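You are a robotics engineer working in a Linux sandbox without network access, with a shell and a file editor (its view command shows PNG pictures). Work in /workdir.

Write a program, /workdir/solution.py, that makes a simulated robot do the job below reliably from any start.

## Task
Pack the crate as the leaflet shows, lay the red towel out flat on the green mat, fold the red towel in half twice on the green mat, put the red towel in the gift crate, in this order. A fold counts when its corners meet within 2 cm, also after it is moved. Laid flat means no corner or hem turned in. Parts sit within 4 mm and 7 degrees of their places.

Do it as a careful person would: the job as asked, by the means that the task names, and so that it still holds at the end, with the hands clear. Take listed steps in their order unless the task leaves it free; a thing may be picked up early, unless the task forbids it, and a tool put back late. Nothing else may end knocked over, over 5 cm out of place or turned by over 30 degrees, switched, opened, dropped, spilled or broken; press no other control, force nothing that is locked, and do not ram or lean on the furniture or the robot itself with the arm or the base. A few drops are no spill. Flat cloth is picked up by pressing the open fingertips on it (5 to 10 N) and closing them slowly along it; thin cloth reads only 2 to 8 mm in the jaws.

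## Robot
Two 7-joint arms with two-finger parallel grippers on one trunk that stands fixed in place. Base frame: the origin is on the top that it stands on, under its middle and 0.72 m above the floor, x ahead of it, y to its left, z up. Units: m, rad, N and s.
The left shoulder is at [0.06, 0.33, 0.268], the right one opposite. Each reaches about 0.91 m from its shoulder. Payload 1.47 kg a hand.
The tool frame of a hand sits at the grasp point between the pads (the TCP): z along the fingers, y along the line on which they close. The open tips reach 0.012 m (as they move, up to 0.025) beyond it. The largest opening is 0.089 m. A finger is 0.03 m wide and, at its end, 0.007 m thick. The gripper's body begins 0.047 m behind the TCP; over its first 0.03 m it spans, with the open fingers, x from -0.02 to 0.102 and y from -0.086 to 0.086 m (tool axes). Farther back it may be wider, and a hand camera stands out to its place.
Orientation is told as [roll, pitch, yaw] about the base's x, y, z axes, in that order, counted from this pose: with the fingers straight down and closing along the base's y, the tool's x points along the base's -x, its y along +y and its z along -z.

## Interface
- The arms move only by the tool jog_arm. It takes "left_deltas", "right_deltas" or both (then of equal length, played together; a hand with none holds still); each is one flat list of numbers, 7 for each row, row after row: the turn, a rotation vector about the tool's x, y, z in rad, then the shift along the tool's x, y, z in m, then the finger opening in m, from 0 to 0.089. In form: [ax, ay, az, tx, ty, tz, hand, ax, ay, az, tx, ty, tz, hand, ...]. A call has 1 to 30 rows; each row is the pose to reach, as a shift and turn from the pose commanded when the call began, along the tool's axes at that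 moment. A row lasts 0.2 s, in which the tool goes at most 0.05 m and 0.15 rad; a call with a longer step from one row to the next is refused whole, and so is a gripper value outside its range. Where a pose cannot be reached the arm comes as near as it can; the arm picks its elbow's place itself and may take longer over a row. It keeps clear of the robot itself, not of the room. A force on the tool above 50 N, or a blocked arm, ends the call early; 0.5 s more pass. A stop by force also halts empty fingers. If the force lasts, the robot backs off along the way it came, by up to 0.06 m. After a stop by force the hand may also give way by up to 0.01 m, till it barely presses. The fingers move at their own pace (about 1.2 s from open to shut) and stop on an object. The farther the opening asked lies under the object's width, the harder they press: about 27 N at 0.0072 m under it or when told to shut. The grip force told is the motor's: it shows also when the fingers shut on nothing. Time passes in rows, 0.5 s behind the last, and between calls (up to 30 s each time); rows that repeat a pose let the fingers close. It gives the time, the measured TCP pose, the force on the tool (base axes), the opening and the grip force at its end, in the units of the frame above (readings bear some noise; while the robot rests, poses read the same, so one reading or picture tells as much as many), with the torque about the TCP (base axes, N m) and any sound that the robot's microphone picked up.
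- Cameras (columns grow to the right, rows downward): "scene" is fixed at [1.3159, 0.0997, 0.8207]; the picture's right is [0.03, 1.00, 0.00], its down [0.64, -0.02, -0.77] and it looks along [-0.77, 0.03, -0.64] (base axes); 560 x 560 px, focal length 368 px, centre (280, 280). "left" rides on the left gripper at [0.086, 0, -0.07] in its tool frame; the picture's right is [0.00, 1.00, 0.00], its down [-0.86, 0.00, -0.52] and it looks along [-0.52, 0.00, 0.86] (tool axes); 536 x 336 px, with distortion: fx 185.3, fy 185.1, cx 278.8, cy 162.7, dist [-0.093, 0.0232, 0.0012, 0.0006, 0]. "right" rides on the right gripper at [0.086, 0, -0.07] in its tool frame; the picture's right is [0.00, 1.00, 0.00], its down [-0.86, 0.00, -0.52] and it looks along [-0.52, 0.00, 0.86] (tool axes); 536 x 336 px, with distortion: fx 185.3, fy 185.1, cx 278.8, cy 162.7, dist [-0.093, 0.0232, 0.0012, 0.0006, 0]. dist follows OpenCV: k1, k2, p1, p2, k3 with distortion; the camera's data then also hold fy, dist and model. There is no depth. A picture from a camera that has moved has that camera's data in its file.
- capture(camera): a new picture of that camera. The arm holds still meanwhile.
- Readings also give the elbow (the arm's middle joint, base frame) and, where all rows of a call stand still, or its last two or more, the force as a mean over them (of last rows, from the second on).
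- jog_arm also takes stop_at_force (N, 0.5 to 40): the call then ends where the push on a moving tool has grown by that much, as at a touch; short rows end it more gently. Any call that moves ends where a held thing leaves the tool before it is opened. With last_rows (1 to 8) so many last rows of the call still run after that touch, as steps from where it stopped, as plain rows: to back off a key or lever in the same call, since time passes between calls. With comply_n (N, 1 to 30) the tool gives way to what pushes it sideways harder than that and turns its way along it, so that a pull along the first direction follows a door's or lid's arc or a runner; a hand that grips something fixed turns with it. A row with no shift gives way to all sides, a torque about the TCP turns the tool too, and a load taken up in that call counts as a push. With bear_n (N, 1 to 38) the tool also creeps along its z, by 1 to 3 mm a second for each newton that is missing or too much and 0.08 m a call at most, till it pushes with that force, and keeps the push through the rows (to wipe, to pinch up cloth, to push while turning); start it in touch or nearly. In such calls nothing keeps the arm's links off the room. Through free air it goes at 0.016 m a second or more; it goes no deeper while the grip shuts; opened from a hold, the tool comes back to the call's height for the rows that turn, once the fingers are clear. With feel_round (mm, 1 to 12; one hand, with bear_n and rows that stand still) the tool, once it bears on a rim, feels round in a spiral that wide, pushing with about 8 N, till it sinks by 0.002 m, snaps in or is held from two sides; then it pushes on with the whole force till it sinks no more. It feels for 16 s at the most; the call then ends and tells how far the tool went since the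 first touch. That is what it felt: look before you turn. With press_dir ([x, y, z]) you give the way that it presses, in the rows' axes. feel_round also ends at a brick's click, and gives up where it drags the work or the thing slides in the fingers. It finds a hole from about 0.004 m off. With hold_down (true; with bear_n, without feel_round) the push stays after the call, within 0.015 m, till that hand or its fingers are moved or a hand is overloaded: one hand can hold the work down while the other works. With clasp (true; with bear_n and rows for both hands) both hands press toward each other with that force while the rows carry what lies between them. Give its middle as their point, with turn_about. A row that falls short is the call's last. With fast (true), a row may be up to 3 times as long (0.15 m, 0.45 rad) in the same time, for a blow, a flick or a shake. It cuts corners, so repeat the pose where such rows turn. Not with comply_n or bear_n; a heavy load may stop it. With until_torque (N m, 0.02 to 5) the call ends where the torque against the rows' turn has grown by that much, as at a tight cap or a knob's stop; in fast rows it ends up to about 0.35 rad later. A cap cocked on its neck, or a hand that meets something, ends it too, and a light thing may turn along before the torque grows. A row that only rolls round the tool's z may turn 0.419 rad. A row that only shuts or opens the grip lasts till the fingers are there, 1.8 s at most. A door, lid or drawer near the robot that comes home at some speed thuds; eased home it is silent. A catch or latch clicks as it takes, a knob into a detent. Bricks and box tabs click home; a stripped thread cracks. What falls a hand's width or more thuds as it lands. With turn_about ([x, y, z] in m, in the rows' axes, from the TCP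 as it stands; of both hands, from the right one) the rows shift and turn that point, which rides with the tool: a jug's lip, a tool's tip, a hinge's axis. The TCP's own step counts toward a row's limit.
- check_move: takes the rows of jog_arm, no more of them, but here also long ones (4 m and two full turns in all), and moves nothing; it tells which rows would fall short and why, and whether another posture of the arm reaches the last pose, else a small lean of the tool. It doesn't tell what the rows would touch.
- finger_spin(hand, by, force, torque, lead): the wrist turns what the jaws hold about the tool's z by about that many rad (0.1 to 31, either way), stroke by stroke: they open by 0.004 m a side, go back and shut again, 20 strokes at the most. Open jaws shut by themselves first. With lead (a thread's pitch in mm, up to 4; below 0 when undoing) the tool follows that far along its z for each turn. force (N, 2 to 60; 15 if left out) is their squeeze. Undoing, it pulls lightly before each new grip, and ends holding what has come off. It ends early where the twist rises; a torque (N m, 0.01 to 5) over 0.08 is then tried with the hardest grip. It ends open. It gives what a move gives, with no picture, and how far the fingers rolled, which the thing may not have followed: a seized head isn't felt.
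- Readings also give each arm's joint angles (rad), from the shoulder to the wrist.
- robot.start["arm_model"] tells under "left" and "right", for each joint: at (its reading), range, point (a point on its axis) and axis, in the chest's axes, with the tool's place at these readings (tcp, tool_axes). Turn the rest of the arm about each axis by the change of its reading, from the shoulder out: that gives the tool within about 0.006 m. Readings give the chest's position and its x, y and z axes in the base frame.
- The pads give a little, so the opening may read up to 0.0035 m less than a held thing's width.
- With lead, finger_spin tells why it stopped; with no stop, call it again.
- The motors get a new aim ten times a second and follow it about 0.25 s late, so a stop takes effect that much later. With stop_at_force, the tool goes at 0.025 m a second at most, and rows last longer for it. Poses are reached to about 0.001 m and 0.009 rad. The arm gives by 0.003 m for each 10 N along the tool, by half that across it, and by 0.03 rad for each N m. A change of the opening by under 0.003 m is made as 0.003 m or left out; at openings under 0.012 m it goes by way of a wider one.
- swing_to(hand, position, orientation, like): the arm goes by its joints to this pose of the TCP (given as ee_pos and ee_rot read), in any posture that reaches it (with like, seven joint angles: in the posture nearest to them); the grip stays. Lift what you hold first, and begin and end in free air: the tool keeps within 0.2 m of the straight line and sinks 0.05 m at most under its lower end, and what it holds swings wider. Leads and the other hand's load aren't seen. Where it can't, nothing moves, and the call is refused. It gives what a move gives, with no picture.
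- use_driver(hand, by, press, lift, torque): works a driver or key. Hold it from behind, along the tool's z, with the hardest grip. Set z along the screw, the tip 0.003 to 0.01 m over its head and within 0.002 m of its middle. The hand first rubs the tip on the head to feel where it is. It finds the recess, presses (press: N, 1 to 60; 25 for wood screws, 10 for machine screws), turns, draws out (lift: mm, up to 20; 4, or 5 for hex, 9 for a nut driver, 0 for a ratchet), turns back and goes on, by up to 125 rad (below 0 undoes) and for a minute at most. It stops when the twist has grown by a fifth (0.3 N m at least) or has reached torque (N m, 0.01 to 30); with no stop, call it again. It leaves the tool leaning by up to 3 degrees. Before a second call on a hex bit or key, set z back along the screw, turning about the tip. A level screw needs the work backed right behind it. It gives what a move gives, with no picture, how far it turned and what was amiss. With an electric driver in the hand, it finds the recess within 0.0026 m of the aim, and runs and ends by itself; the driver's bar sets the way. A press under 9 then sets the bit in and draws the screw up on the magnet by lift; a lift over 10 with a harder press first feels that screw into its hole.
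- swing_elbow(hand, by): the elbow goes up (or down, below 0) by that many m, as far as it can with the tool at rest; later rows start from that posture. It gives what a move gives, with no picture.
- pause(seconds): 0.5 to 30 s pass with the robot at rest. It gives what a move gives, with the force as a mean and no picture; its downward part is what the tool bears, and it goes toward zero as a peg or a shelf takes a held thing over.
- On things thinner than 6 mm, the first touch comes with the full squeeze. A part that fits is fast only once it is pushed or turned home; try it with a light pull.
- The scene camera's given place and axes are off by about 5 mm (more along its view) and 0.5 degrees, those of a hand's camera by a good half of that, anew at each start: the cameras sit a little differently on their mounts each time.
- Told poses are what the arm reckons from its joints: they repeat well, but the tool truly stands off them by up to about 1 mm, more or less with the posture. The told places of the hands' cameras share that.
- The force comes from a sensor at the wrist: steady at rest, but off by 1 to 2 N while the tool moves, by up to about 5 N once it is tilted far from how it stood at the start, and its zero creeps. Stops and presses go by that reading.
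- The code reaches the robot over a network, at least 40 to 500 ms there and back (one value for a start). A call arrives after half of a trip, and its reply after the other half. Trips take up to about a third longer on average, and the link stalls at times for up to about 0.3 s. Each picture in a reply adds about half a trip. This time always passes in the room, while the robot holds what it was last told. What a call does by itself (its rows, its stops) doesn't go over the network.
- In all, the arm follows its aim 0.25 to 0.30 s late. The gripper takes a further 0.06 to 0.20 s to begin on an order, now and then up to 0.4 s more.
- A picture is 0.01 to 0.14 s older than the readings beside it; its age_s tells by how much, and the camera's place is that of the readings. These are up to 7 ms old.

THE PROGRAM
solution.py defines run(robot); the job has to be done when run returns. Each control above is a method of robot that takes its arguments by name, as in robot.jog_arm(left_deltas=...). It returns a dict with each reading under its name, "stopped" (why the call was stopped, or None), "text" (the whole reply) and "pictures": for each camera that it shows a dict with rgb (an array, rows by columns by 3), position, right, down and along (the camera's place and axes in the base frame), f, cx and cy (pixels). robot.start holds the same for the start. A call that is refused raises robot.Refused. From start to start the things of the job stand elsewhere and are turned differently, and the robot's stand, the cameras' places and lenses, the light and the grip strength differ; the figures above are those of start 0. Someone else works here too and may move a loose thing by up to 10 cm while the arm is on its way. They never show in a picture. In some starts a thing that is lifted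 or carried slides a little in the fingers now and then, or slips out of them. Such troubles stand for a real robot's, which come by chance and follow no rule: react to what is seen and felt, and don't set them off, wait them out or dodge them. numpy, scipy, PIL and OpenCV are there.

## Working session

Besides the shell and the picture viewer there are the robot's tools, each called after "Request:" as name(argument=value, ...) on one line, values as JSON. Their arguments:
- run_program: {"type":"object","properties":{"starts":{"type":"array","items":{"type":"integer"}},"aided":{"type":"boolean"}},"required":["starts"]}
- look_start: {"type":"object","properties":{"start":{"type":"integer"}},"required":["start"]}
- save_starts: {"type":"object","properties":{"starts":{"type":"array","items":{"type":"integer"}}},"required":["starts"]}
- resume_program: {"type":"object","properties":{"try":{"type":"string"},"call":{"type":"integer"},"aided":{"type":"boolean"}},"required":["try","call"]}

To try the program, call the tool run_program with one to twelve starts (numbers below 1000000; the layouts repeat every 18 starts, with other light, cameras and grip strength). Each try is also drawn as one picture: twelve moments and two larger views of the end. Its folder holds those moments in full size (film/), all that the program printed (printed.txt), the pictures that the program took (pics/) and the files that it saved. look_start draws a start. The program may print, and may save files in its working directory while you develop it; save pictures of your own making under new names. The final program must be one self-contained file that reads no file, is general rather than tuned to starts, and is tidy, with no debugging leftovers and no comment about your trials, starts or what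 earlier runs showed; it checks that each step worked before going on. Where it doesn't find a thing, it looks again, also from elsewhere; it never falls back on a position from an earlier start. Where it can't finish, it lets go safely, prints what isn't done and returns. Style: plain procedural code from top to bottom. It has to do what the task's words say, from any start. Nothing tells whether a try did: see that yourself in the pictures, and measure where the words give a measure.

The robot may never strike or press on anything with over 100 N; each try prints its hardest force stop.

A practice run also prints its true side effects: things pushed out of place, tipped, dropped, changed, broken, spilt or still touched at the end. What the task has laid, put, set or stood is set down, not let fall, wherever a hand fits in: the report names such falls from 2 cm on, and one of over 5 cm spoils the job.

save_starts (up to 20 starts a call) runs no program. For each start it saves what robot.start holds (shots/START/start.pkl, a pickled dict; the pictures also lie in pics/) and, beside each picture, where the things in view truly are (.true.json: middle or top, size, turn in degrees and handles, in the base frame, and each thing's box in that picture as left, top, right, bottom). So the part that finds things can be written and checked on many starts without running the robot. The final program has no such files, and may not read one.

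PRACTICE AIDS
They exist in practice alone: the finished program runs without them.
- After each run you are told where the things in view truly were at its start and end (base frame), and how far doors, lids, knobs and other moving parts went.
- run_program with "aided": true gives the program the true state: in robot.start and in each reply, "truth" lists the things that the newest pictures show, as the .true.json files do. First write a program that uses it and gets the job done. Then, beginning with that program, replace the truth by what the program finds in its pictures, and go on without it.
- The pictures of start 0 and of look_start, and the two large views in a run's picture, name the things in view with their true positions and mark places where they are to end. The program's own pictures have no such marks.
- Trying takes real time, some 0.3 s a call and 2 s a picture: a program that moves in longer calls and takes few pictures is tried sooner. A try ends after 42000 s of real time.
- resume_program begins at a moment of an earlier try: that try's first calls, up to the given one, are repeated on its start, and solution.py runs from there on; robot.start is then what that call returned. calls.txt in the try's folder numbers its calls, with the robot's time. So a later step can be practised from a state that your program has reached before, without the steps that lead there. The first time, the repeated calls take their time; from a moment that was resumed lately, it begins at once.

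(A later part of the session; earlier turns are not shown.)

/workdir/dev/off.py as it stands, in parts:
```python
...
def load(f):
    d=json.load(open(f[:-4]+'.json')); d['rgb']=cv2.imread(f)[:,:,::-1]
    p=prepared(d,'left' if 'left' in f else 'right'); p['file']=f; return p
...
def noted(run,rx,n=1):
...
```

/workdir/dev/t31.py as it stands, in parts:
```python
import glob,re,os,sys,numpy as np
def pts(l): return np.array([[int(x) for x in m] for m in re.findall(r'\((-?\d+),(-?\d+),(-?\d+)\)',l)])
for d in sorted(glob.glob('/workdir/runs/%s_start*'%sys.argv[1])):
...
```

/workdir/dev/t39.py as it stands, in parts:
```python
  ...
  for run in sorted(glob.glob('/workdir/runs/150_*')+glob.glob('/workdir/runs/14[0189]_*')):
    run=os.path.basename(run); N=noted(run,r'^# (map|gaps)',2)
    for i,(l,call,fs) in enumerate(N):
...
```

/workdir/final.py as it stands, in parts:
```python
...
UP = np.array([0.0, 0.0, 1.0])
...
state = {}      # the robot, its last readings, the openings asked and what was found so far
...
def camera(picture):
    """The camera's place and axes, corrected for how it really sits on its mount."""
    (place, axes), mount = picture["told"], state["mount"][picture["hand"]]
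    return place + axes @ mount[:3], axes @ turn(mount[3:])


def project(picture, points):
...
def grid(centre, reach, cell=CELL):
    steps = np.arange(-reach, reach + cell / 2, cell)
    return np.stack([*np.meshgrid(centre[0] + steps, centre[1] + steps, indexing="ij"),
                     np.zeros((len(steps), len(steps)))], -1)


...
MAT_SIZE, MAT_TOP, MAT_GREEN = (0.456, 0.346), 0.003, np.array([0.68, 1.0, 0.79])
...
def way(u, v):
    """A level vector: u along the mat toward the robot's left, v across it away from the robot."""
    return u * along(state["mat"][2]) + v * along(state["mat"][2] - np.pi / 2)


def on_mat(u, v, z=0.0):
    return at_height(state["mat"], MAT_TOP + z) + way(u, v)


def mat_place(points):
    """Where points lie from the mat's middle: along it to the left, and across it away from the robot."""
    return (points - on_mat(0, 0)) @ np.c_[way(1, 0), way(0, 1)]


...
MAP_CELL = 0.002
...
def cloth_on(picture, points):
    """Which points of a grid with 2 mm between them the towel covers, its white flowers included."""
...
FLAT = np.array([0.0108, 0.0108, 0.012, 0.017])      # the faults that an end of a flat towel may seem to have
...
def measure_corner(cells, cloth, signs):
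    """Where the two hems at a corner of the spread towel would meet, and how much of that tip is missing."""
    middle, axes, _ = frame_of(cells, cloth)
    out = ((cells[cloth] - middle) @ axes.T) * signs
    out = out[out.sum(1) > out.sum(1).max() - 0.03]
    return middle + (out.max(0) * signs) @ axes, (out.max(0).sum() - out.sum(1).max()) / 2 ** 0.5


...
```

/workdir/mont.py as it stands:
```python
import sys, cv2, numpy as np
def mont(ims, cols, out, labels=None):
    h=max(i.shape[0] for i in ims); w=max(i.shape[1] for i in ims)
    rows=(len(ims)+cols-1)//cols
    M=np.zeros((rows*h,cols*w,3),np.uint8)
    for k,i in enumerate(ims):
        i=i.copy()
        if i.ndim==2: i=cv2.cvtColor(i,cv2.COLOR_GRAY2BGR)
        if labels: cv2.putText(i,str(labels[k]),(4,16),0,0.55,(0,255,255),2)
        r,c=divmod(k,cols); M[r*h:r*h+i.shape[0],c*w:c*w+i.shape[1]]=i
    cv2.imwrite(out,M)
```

View /workdir/viz/b.png

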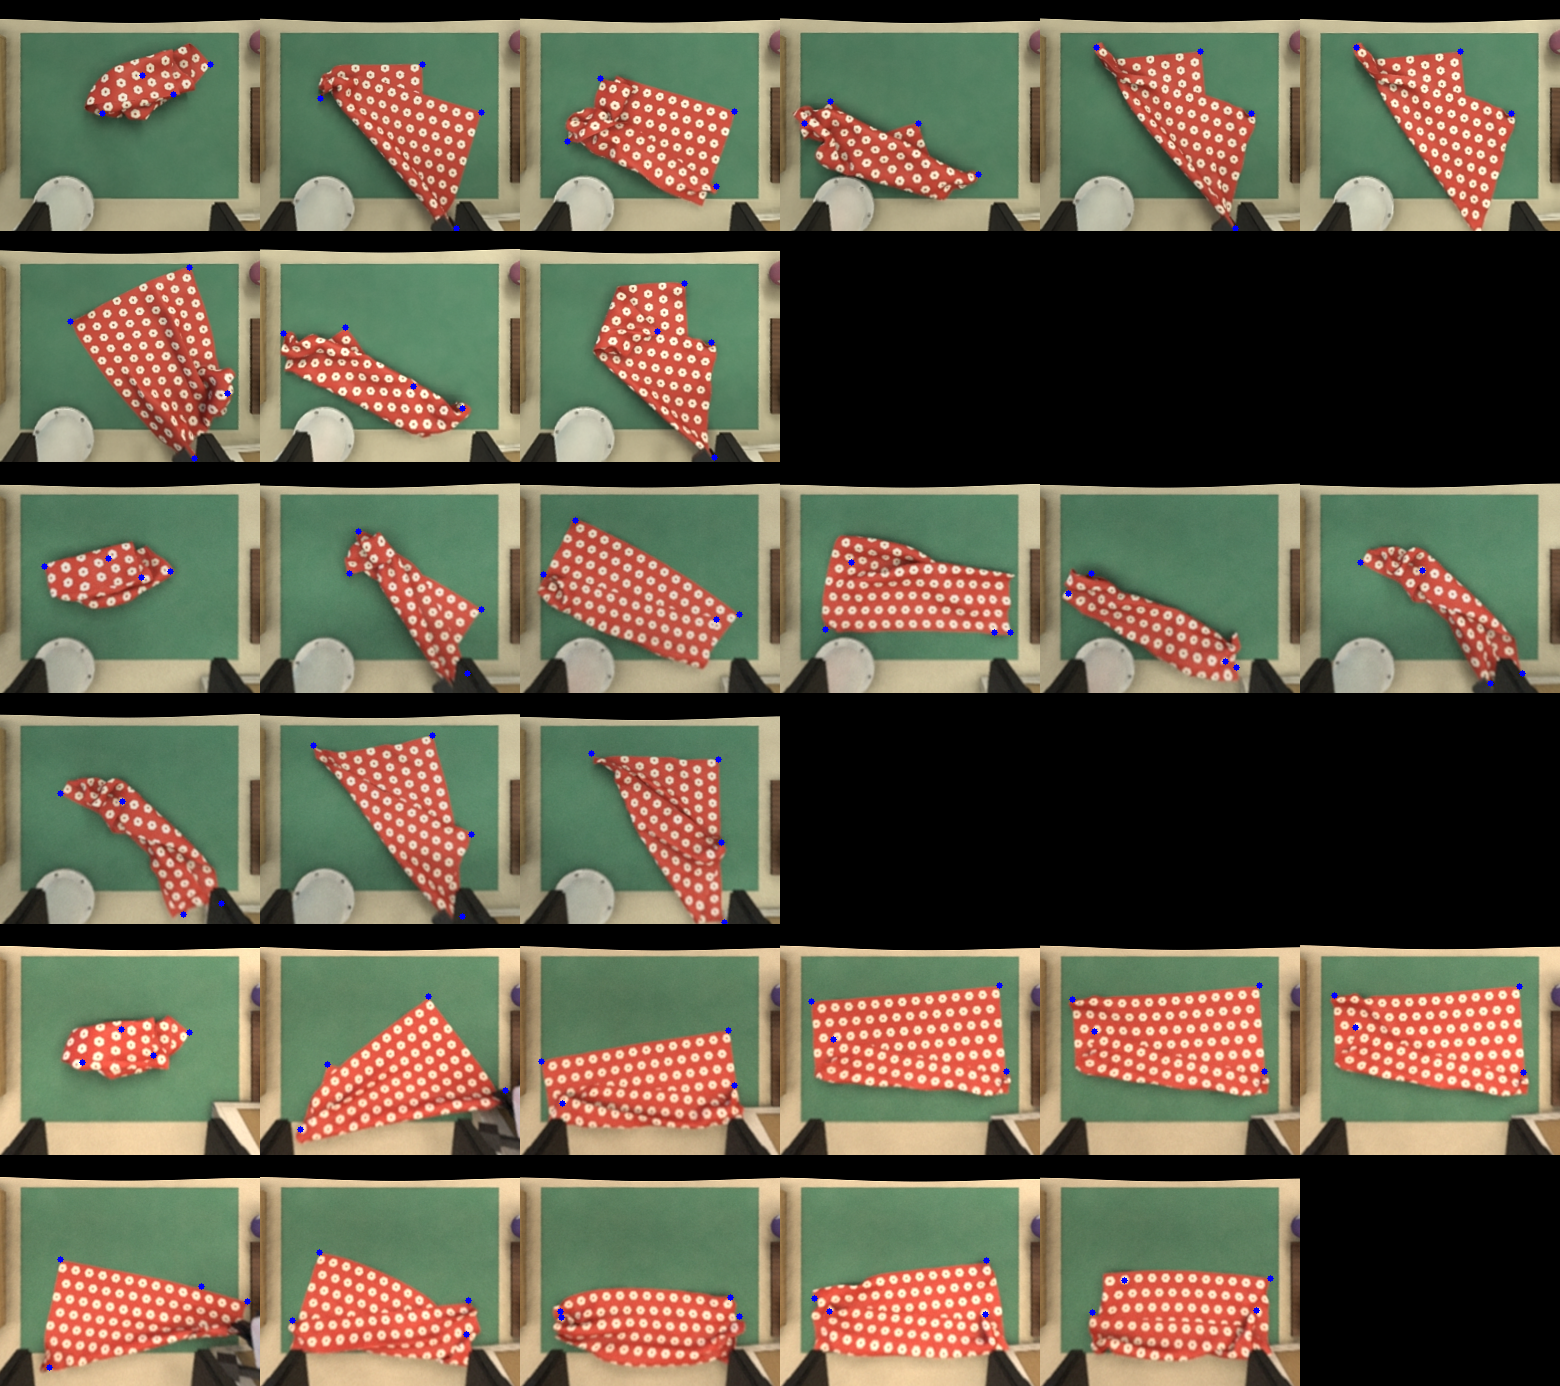

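View /workdir/viz/a.png

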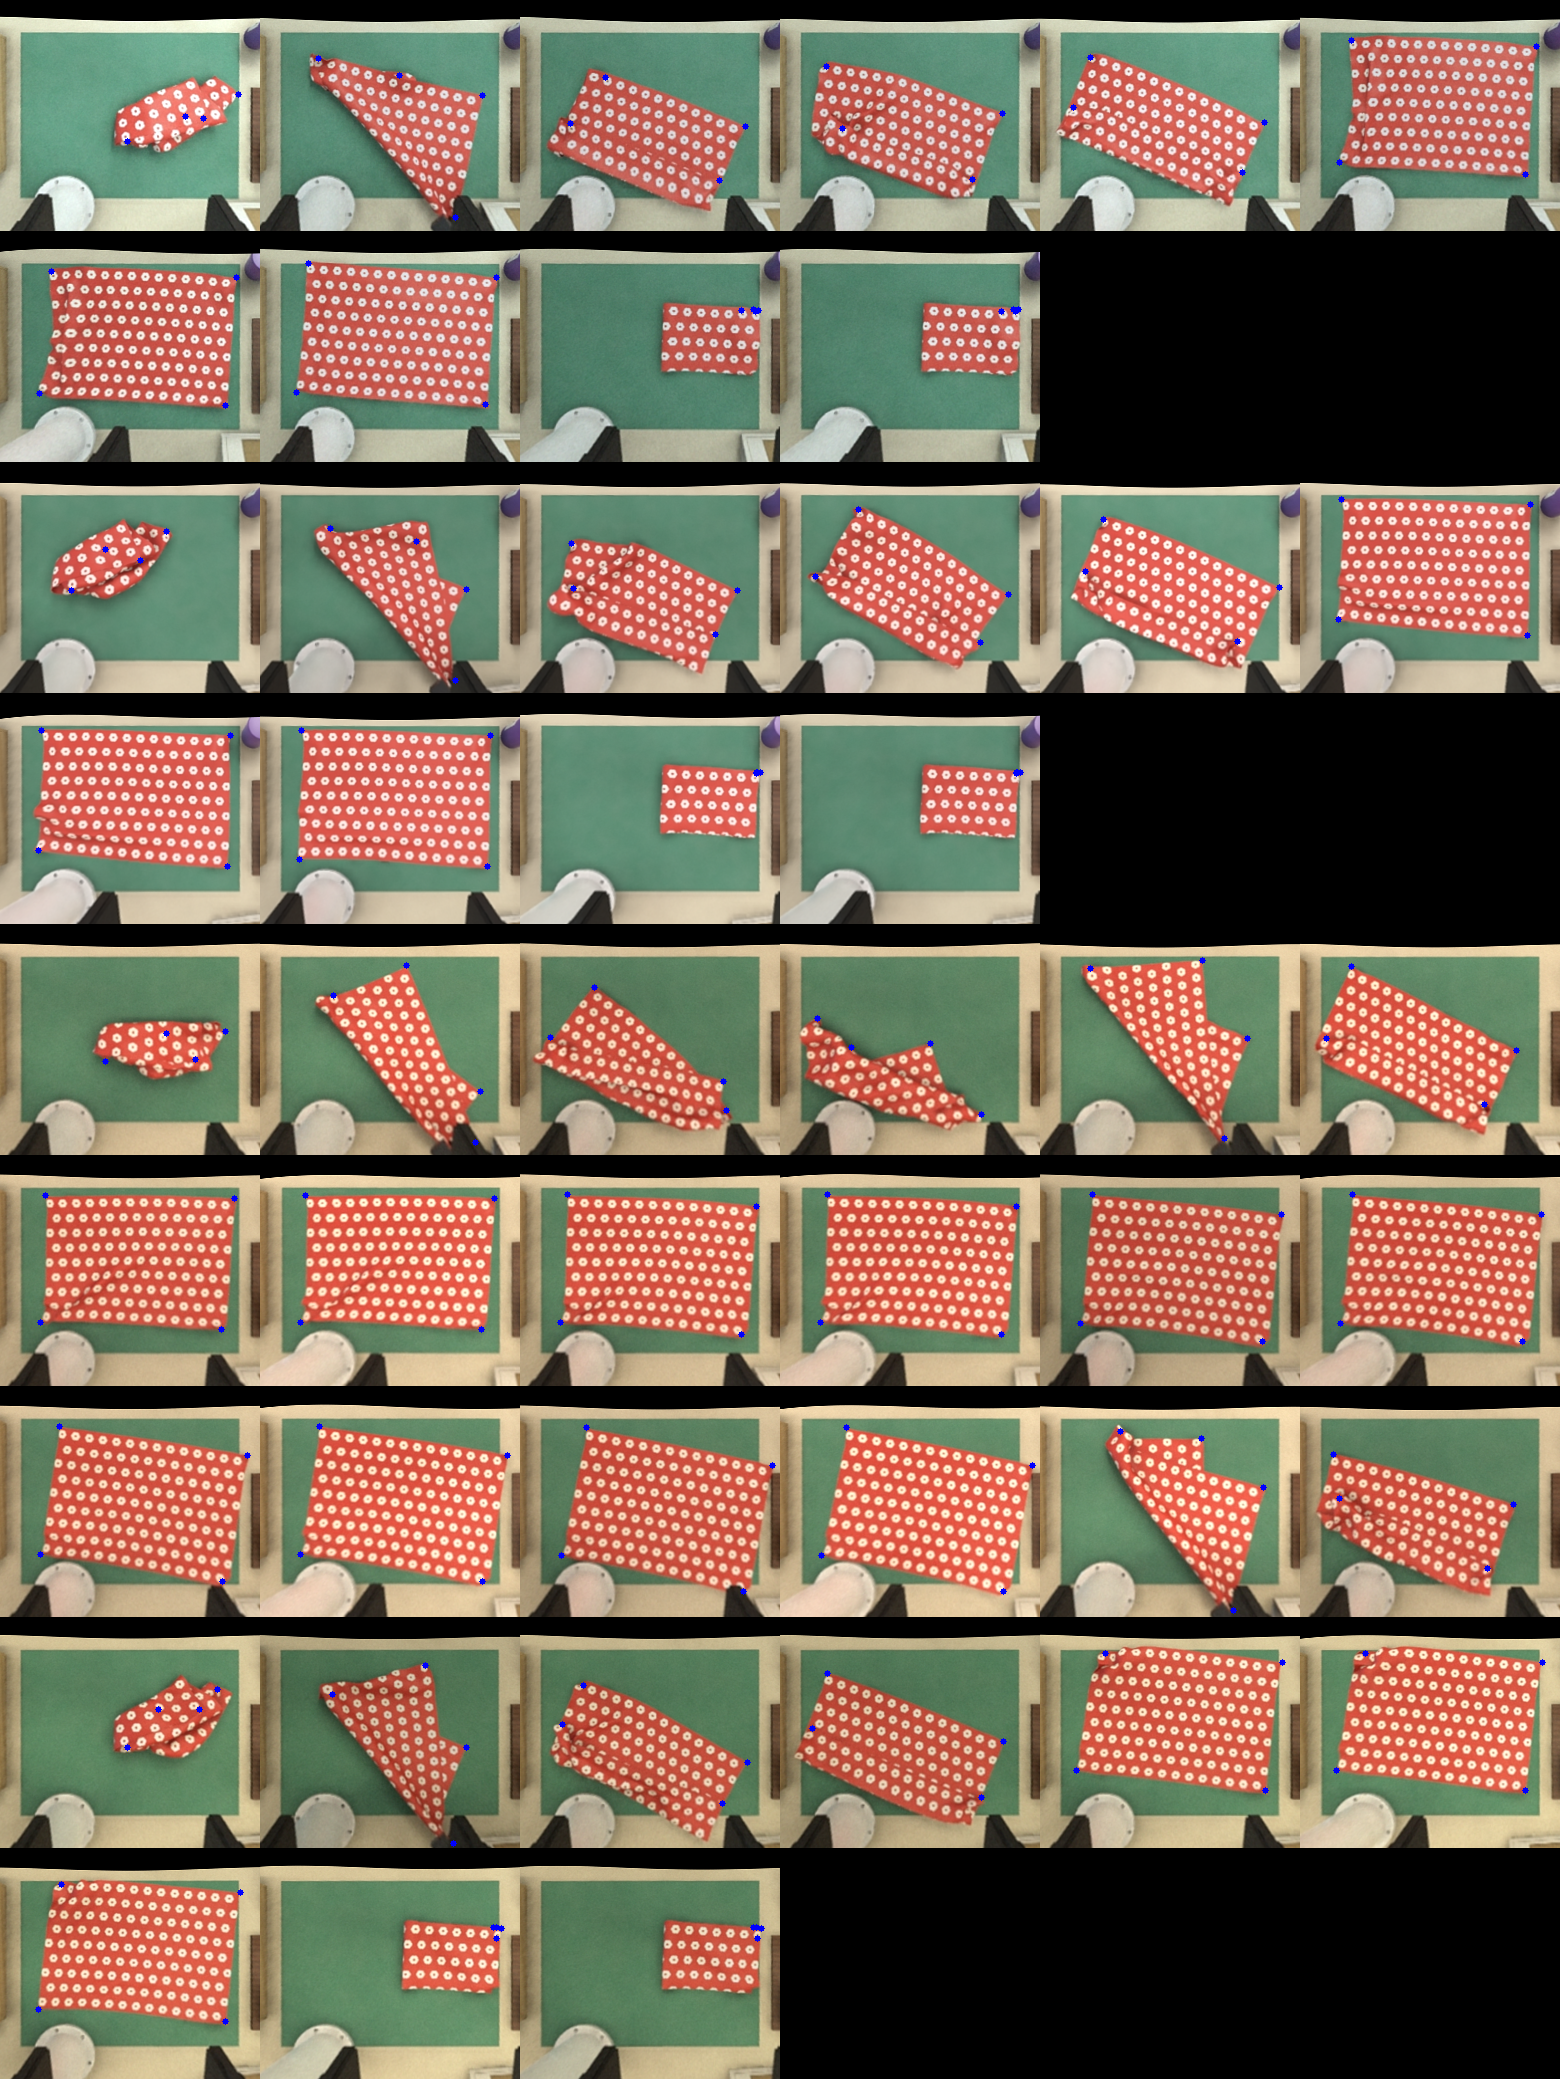

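```bash
cd /workdir/dev && cat > t43.py <<'EOF'
from off import *
rows=[]
for run,sg,skip in (('151_start2009',(-1,-1),0),('151_start2003',(1,-1),5),('151_start2003',(-1,1),5),('151_start2002',(1,1),0),('151_start2007',(1,1),0),('151_start2003',(1,-1),0)):
    ims=[]
    M=noted(run,r'^# (map|gaps)',3); K=[i for i,n in enumerate(M) if n[0].startswith('# gaps')][skip:skip+5]
    for i in K:
        l,call,fs=M[i]; C=np.array([[int(x) for x in m] for m in re.findall(r'\((-?\d+),(-?\d+),(-?\d+)\)',M[i-1][0])])/1e3
        c=C[np.argmax(C[:,:2]@sg)]
        f=fs[1 if sg[0]>0 else 2]; p=load(f); h=0.06; n=260; cu,cv=c[:2]-0.02*np.array(sg); u=cu+np.linspace(h,-h,n); v=cv+np.linspace(h,-h,n)
        P=on_mat(0,0,0.004)+u[None,:,None]*way(1,0)+v[:,None,None]*way(0,1); uv=project(p,P).astype(np.float32)
        im=cv2.remap(cv2.imread(f),uv[...,0],uv[...,1],cv2.INTER_CUBIC)
        cv2.circle(im,(int((h+cu-c[0])/2/h*n),int((h+cv-c[1])/2/h*n)),3,(255,0,0),-1)
        cv2.putText(im,f'{run[-4:]} {call} z{c[2]*1e3:.0f}',(3,14),0,0.5,(0,0,0),2); ims.append(im)
    ims+=[ims[0]*0]*(5-len(ims)); rows.append(np.hstack(ims))
cv2.imwrite('/workdir/viz/a.png',np.vstack(rows))
EOF
python t43.py
```

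```text
(no output)
```

View /workdir/viz/a.png

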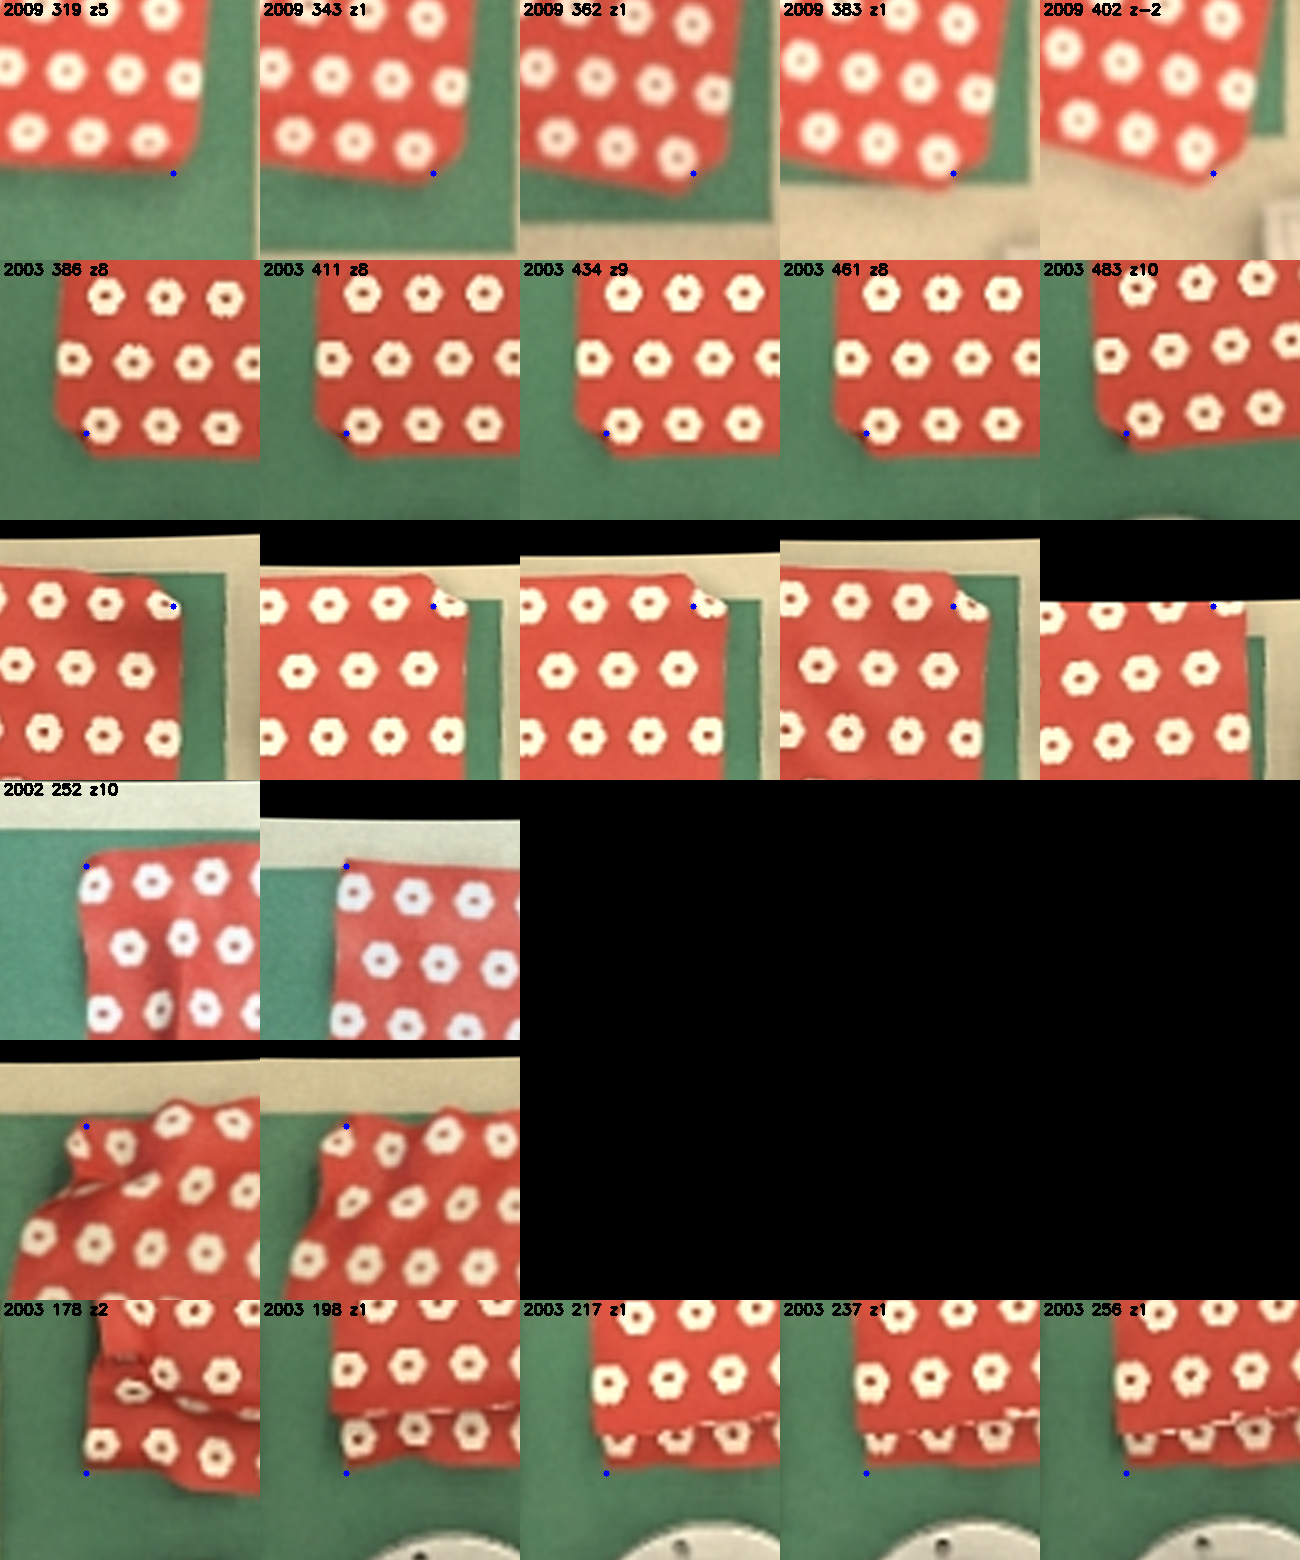

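```bash
cd /workdir/dev && cat > t44.py <<'EOF'
from off import *
CORNERS=np.array([[1,-1],[-1,-1],[1,1],[-1,1]]); out=[]
for run in sorted(glob.glob('/workdir/runs/14[0189]_*')+glob.glob('/workdir/runs/15[01]_*')):
    run=os.path.basename(run)
    if not os.path.exists(f'/workdir/runs/{run}/log.txt'): continue
    M=noted(run,r'^# (map|gaps|FLAT|FOLD)',3)
    for i,(l,call,fs) in enumerate(M):
        if not l.startswith('# gaps'): continue
        C=np.array([[int(x) for x in m] for m in re.findall(r'\((-?\d+),(-?\d+),(-?\d+)\)',M[i-1][0])])
        cells=grid(on_mat(0,0.035),0.4,MAP_CELL)+(MAT_TOP+0.002)*UP
        P=[load(f) for f in fs]; CL=[cloth_on(p,cells) for p in P]
        res=[]
        if i+1<len(M) and M[i+1][0].startswith('# FLAT'):
            for n in M[i+2:]:
                if n[0].startswith('# gaps'): break
                res+=re.findall(r"', (\d+), ",n[0]) if n[0].startswith('# FOLD') else []
            res=res or ['acc']
        out.append((run,call,state['mat'],CL,C,res,[mat_place(camera(p)[0]) for p in P]))
pickle.dump(out,open('/tmp/gap2.pkl','wb'))
EOF
python t44.py; cat > t45.py <<'EOF'
from off import *
CORNERS=np.array([[1,-1],[-1,-1],[1,1],[-1,1]])
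for run,call,mat,CL,C,res,eyes in pickle.load(open('/tmp/gap2.pkl','rb')):
    state['mat']=mat; cells=grid(on_mat(0,0.035),0.4,MAP_CELL)+(MAT_TOP+0.002)*UP
    for k,sg in enumerate(CORNERS):
        own,opp=(1,2) if sg[0]>0 else (2,1)
        R=[measure_corner(cells,CL[j],sg) for j in (own,0,opp)]
        ext=[(mat_place(cells[CL[j]])@sg).max()/2**.5 for j in (own,0,opp)]
        if R[0][1]>0.0085:
            c=C[np.argmax(C[:,:2]@sg)] if len(C) else None
            print(run[:3],run[-4:],call,'NL NR FL FR'.split()[k],[round(r[1]*1e3) for r in R],'shift',[round((e-ext[0])*1e3) for e in ext[1:]],'' if c is None else ('z',int(c[2]),'in',np.round((mat_place(R[0][0])*1e3-c[:2])*sg)),res)
EOF
python t45.py
```

```text
140 1013 587 NL [15, 8, 7] shift [8, 12] ('z', 24, 'in', array([17., 23.])) []
140 1024 479 NL [9, 6, 5] shift [4, 8] ('z', 19, 'in', array([ 4., 12.])) ['11', '12']
140 1029 425 FL [10, 7, 7] shift [4, 4] ('z', 1, 'in', array([-1.,  3.])) []
141 1013 573 FR [18, 9, 10] shift [2, 2] ('z', -2, 'in', array([-0.,  7.])) []
141 1035 363 NL [10, 10, 8] shift [0, 2] ('z', 1, 'in', array([11., -0.])) ['10', '10', '12', '23', '25', '26', '43']
148 1044 392 NR [10, 3, 5] shift [4, 4] ('z', 10, 'in', array([8., 4.])) ['15', '13']
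148 1048 386 FL [13, 12, 10] shift [6, 14] ('z', 5, 'in', array([3., 4.])) []
148 1053 510 NL [11, 11, 14] shift [0, -2] ('z', 10, 'in', array([15., 11.])) ['28']
149 1056 167 NL [10, 4, 4] shift [8, 10] ('z', 21, 'in', array([-0., 14.])) ['14', '13']
149 1057 292 FL [17, 18, 17] shift [0, 2] ('z', 1, 'in', array([14., 28.])) []
149 1105 129 NL [11, 4, 8] shift [6, 1] ('z', 21, 'in', array([ 2., 11.])) []
150 2001 668 FR [10, 5, 2] shift [4, 8]  []
150 2001 811 NR [13, 13, 12] shift [0, 2]  []
150 2002 489 NR [10, 9, 10] shift [2, 2]  ['acc']
150 2002 518 NR [11, 11, 10] shift [2, 2]  []
150 2002 518 FL [9, 6, 5] shift [2, 6]  []
150 2002 518 FR [11, 11, 8] shift [0, 2]  []
150 2002 900 FR [11, 14, 12] shift [-2, 0]  []
150 2002 1091 NR [9, 7, 4] shift [2, 4]  []
150 2002 1091 FL [14, 11, 9] shift [2, 4]  []
150 2002 1110 FL [14, 15, 12] shift [0, 2]  []
150 2004 461 NR [9, 10, 13] shift [0, 2]  []
150 2004 680 NL [10, 10, 10] shift [2, 4]  ['acc']
150 2004 680 FR [10, 9, 7] shift [2, 6]  ['acc']
150 2006 345 NL [13, 9, 8] shift [8, 14]  []
150 2007 590 NR [12, 13, 11] shift [0, 2]  []
150 2007 590 FL [10, 3, 3] shift [8, 18]  []
150 2007 621 NR [9, 5, 3] shift [2, 4]  []
150 2007 621 FL [32, 28, 26] shift [0, 2]  []
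150 2008 576 NR [10, 7, 9] shift [4, 6]  ['acc']
150 2011 359 NL [12, 14, 16] shift [2, 2]  []
150 2011 359 FR [13, 11, 12] shift [2, 2]  []
150 2011 380 FR [12, 11, 12] shift [0, 2]  []
150 2011 401 FR [12, 12, 12] shift [0, 2]  []
150 2011 606 NL [13, 14, 15] shift [2, 2]  []
150 2011 606 FR [11, 12, 11] shift [-2, 0]  []
150 2011 627 FR [12, 13, 11] shift [-2, 0]  ['acc']
151 2002 252 NL [12, 13, 13] shift [0, 2] ('z', 1, 'in', array([-0.,  9.])) []
151 2002 252 FL [9, 7, 7] shift [2, 2] ('z', 10, 'in', array([ 3., 11.])) []
151 2003 178 NL [11, 8, 4] shift [2, 6] ('z', 2, 'in', array([0., 5.])) []
151 2003 198 NL [10, 11, 14] shift [2, 2] ('z', 1, 'in', array([ 8., -4.])) []
151 2003 386 NL [14, 14, 12] shift [0, 0] ('z', 8, 'in', array([17., 11.])) []
151 2003 386 FR [11, 10, 9] shift [4, 8] ('z', 1, 'in', array([ 5., 15.])) []
151 2003 411 NL [14, 15, 12] shift [0, 0] ('z', 8, 'in', array([15., 11.])) []
151 2003 411 FR [15, 21, 15] shift [0, 0] ('z', 1, 'in', array([16., 15.])) []
151 2003 434 NL [12, 13, 12] shift [-2, -2] ('z', 9, 'in', array([14., 12.])) []
151 2003 434 FR [20, 15, 15] shift [0, 0] ('z', 1, 'in', array([15., 24.])) []
151 2003 461 NL [14, 14, 13] shift [0, 0] ('z', 8, 'in', array([16., 12.])) []
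151 2003 461 FR [13, 12, 12] shift [0, 2] ('z', 1, 'in', array([17., 16.])) []
151 2003 483 NL [12, 12, 11] shift [0, 2] ('z', 10, 'in', array([14.,  9.])) []
151 2007 209 FL [12, 8, 9] shift [4, 8] ('z', 17, 'in', array([15.,  8.])) []
151 2007 228 FL [10, 11, 11] shift [2, 6] ('z', 14, 'in', array([9., 9.])) ['25', '25', '15', '15']
151 2009 319 NR [11, 10, 8] shift [2, 4] ('z', 5, 'in', array([12.,  0.])) []
151 2009 343 NR [14, 12, 11] shift [2, 4] ('z', 1, 'in', array([14.,  7.])) []
151 2009 362 NR [14, 12, 10] shift [0, 4] ('z', 1, 'in', array([14., 12.])) []
151 2009 383 NR [15, 12, 13] shift [0, 0] ('z', 1, 'in', array([13., 13.])) []
151 2009 402 NL [9, 9, 8] shift [0, 0] ('z', 3, 'in', array([-1.,  4.])) []
151 2009 402 NR [13, 3, 9] shift [0, 2] ('z', -2, 'in', array([11., 11.])) []
```

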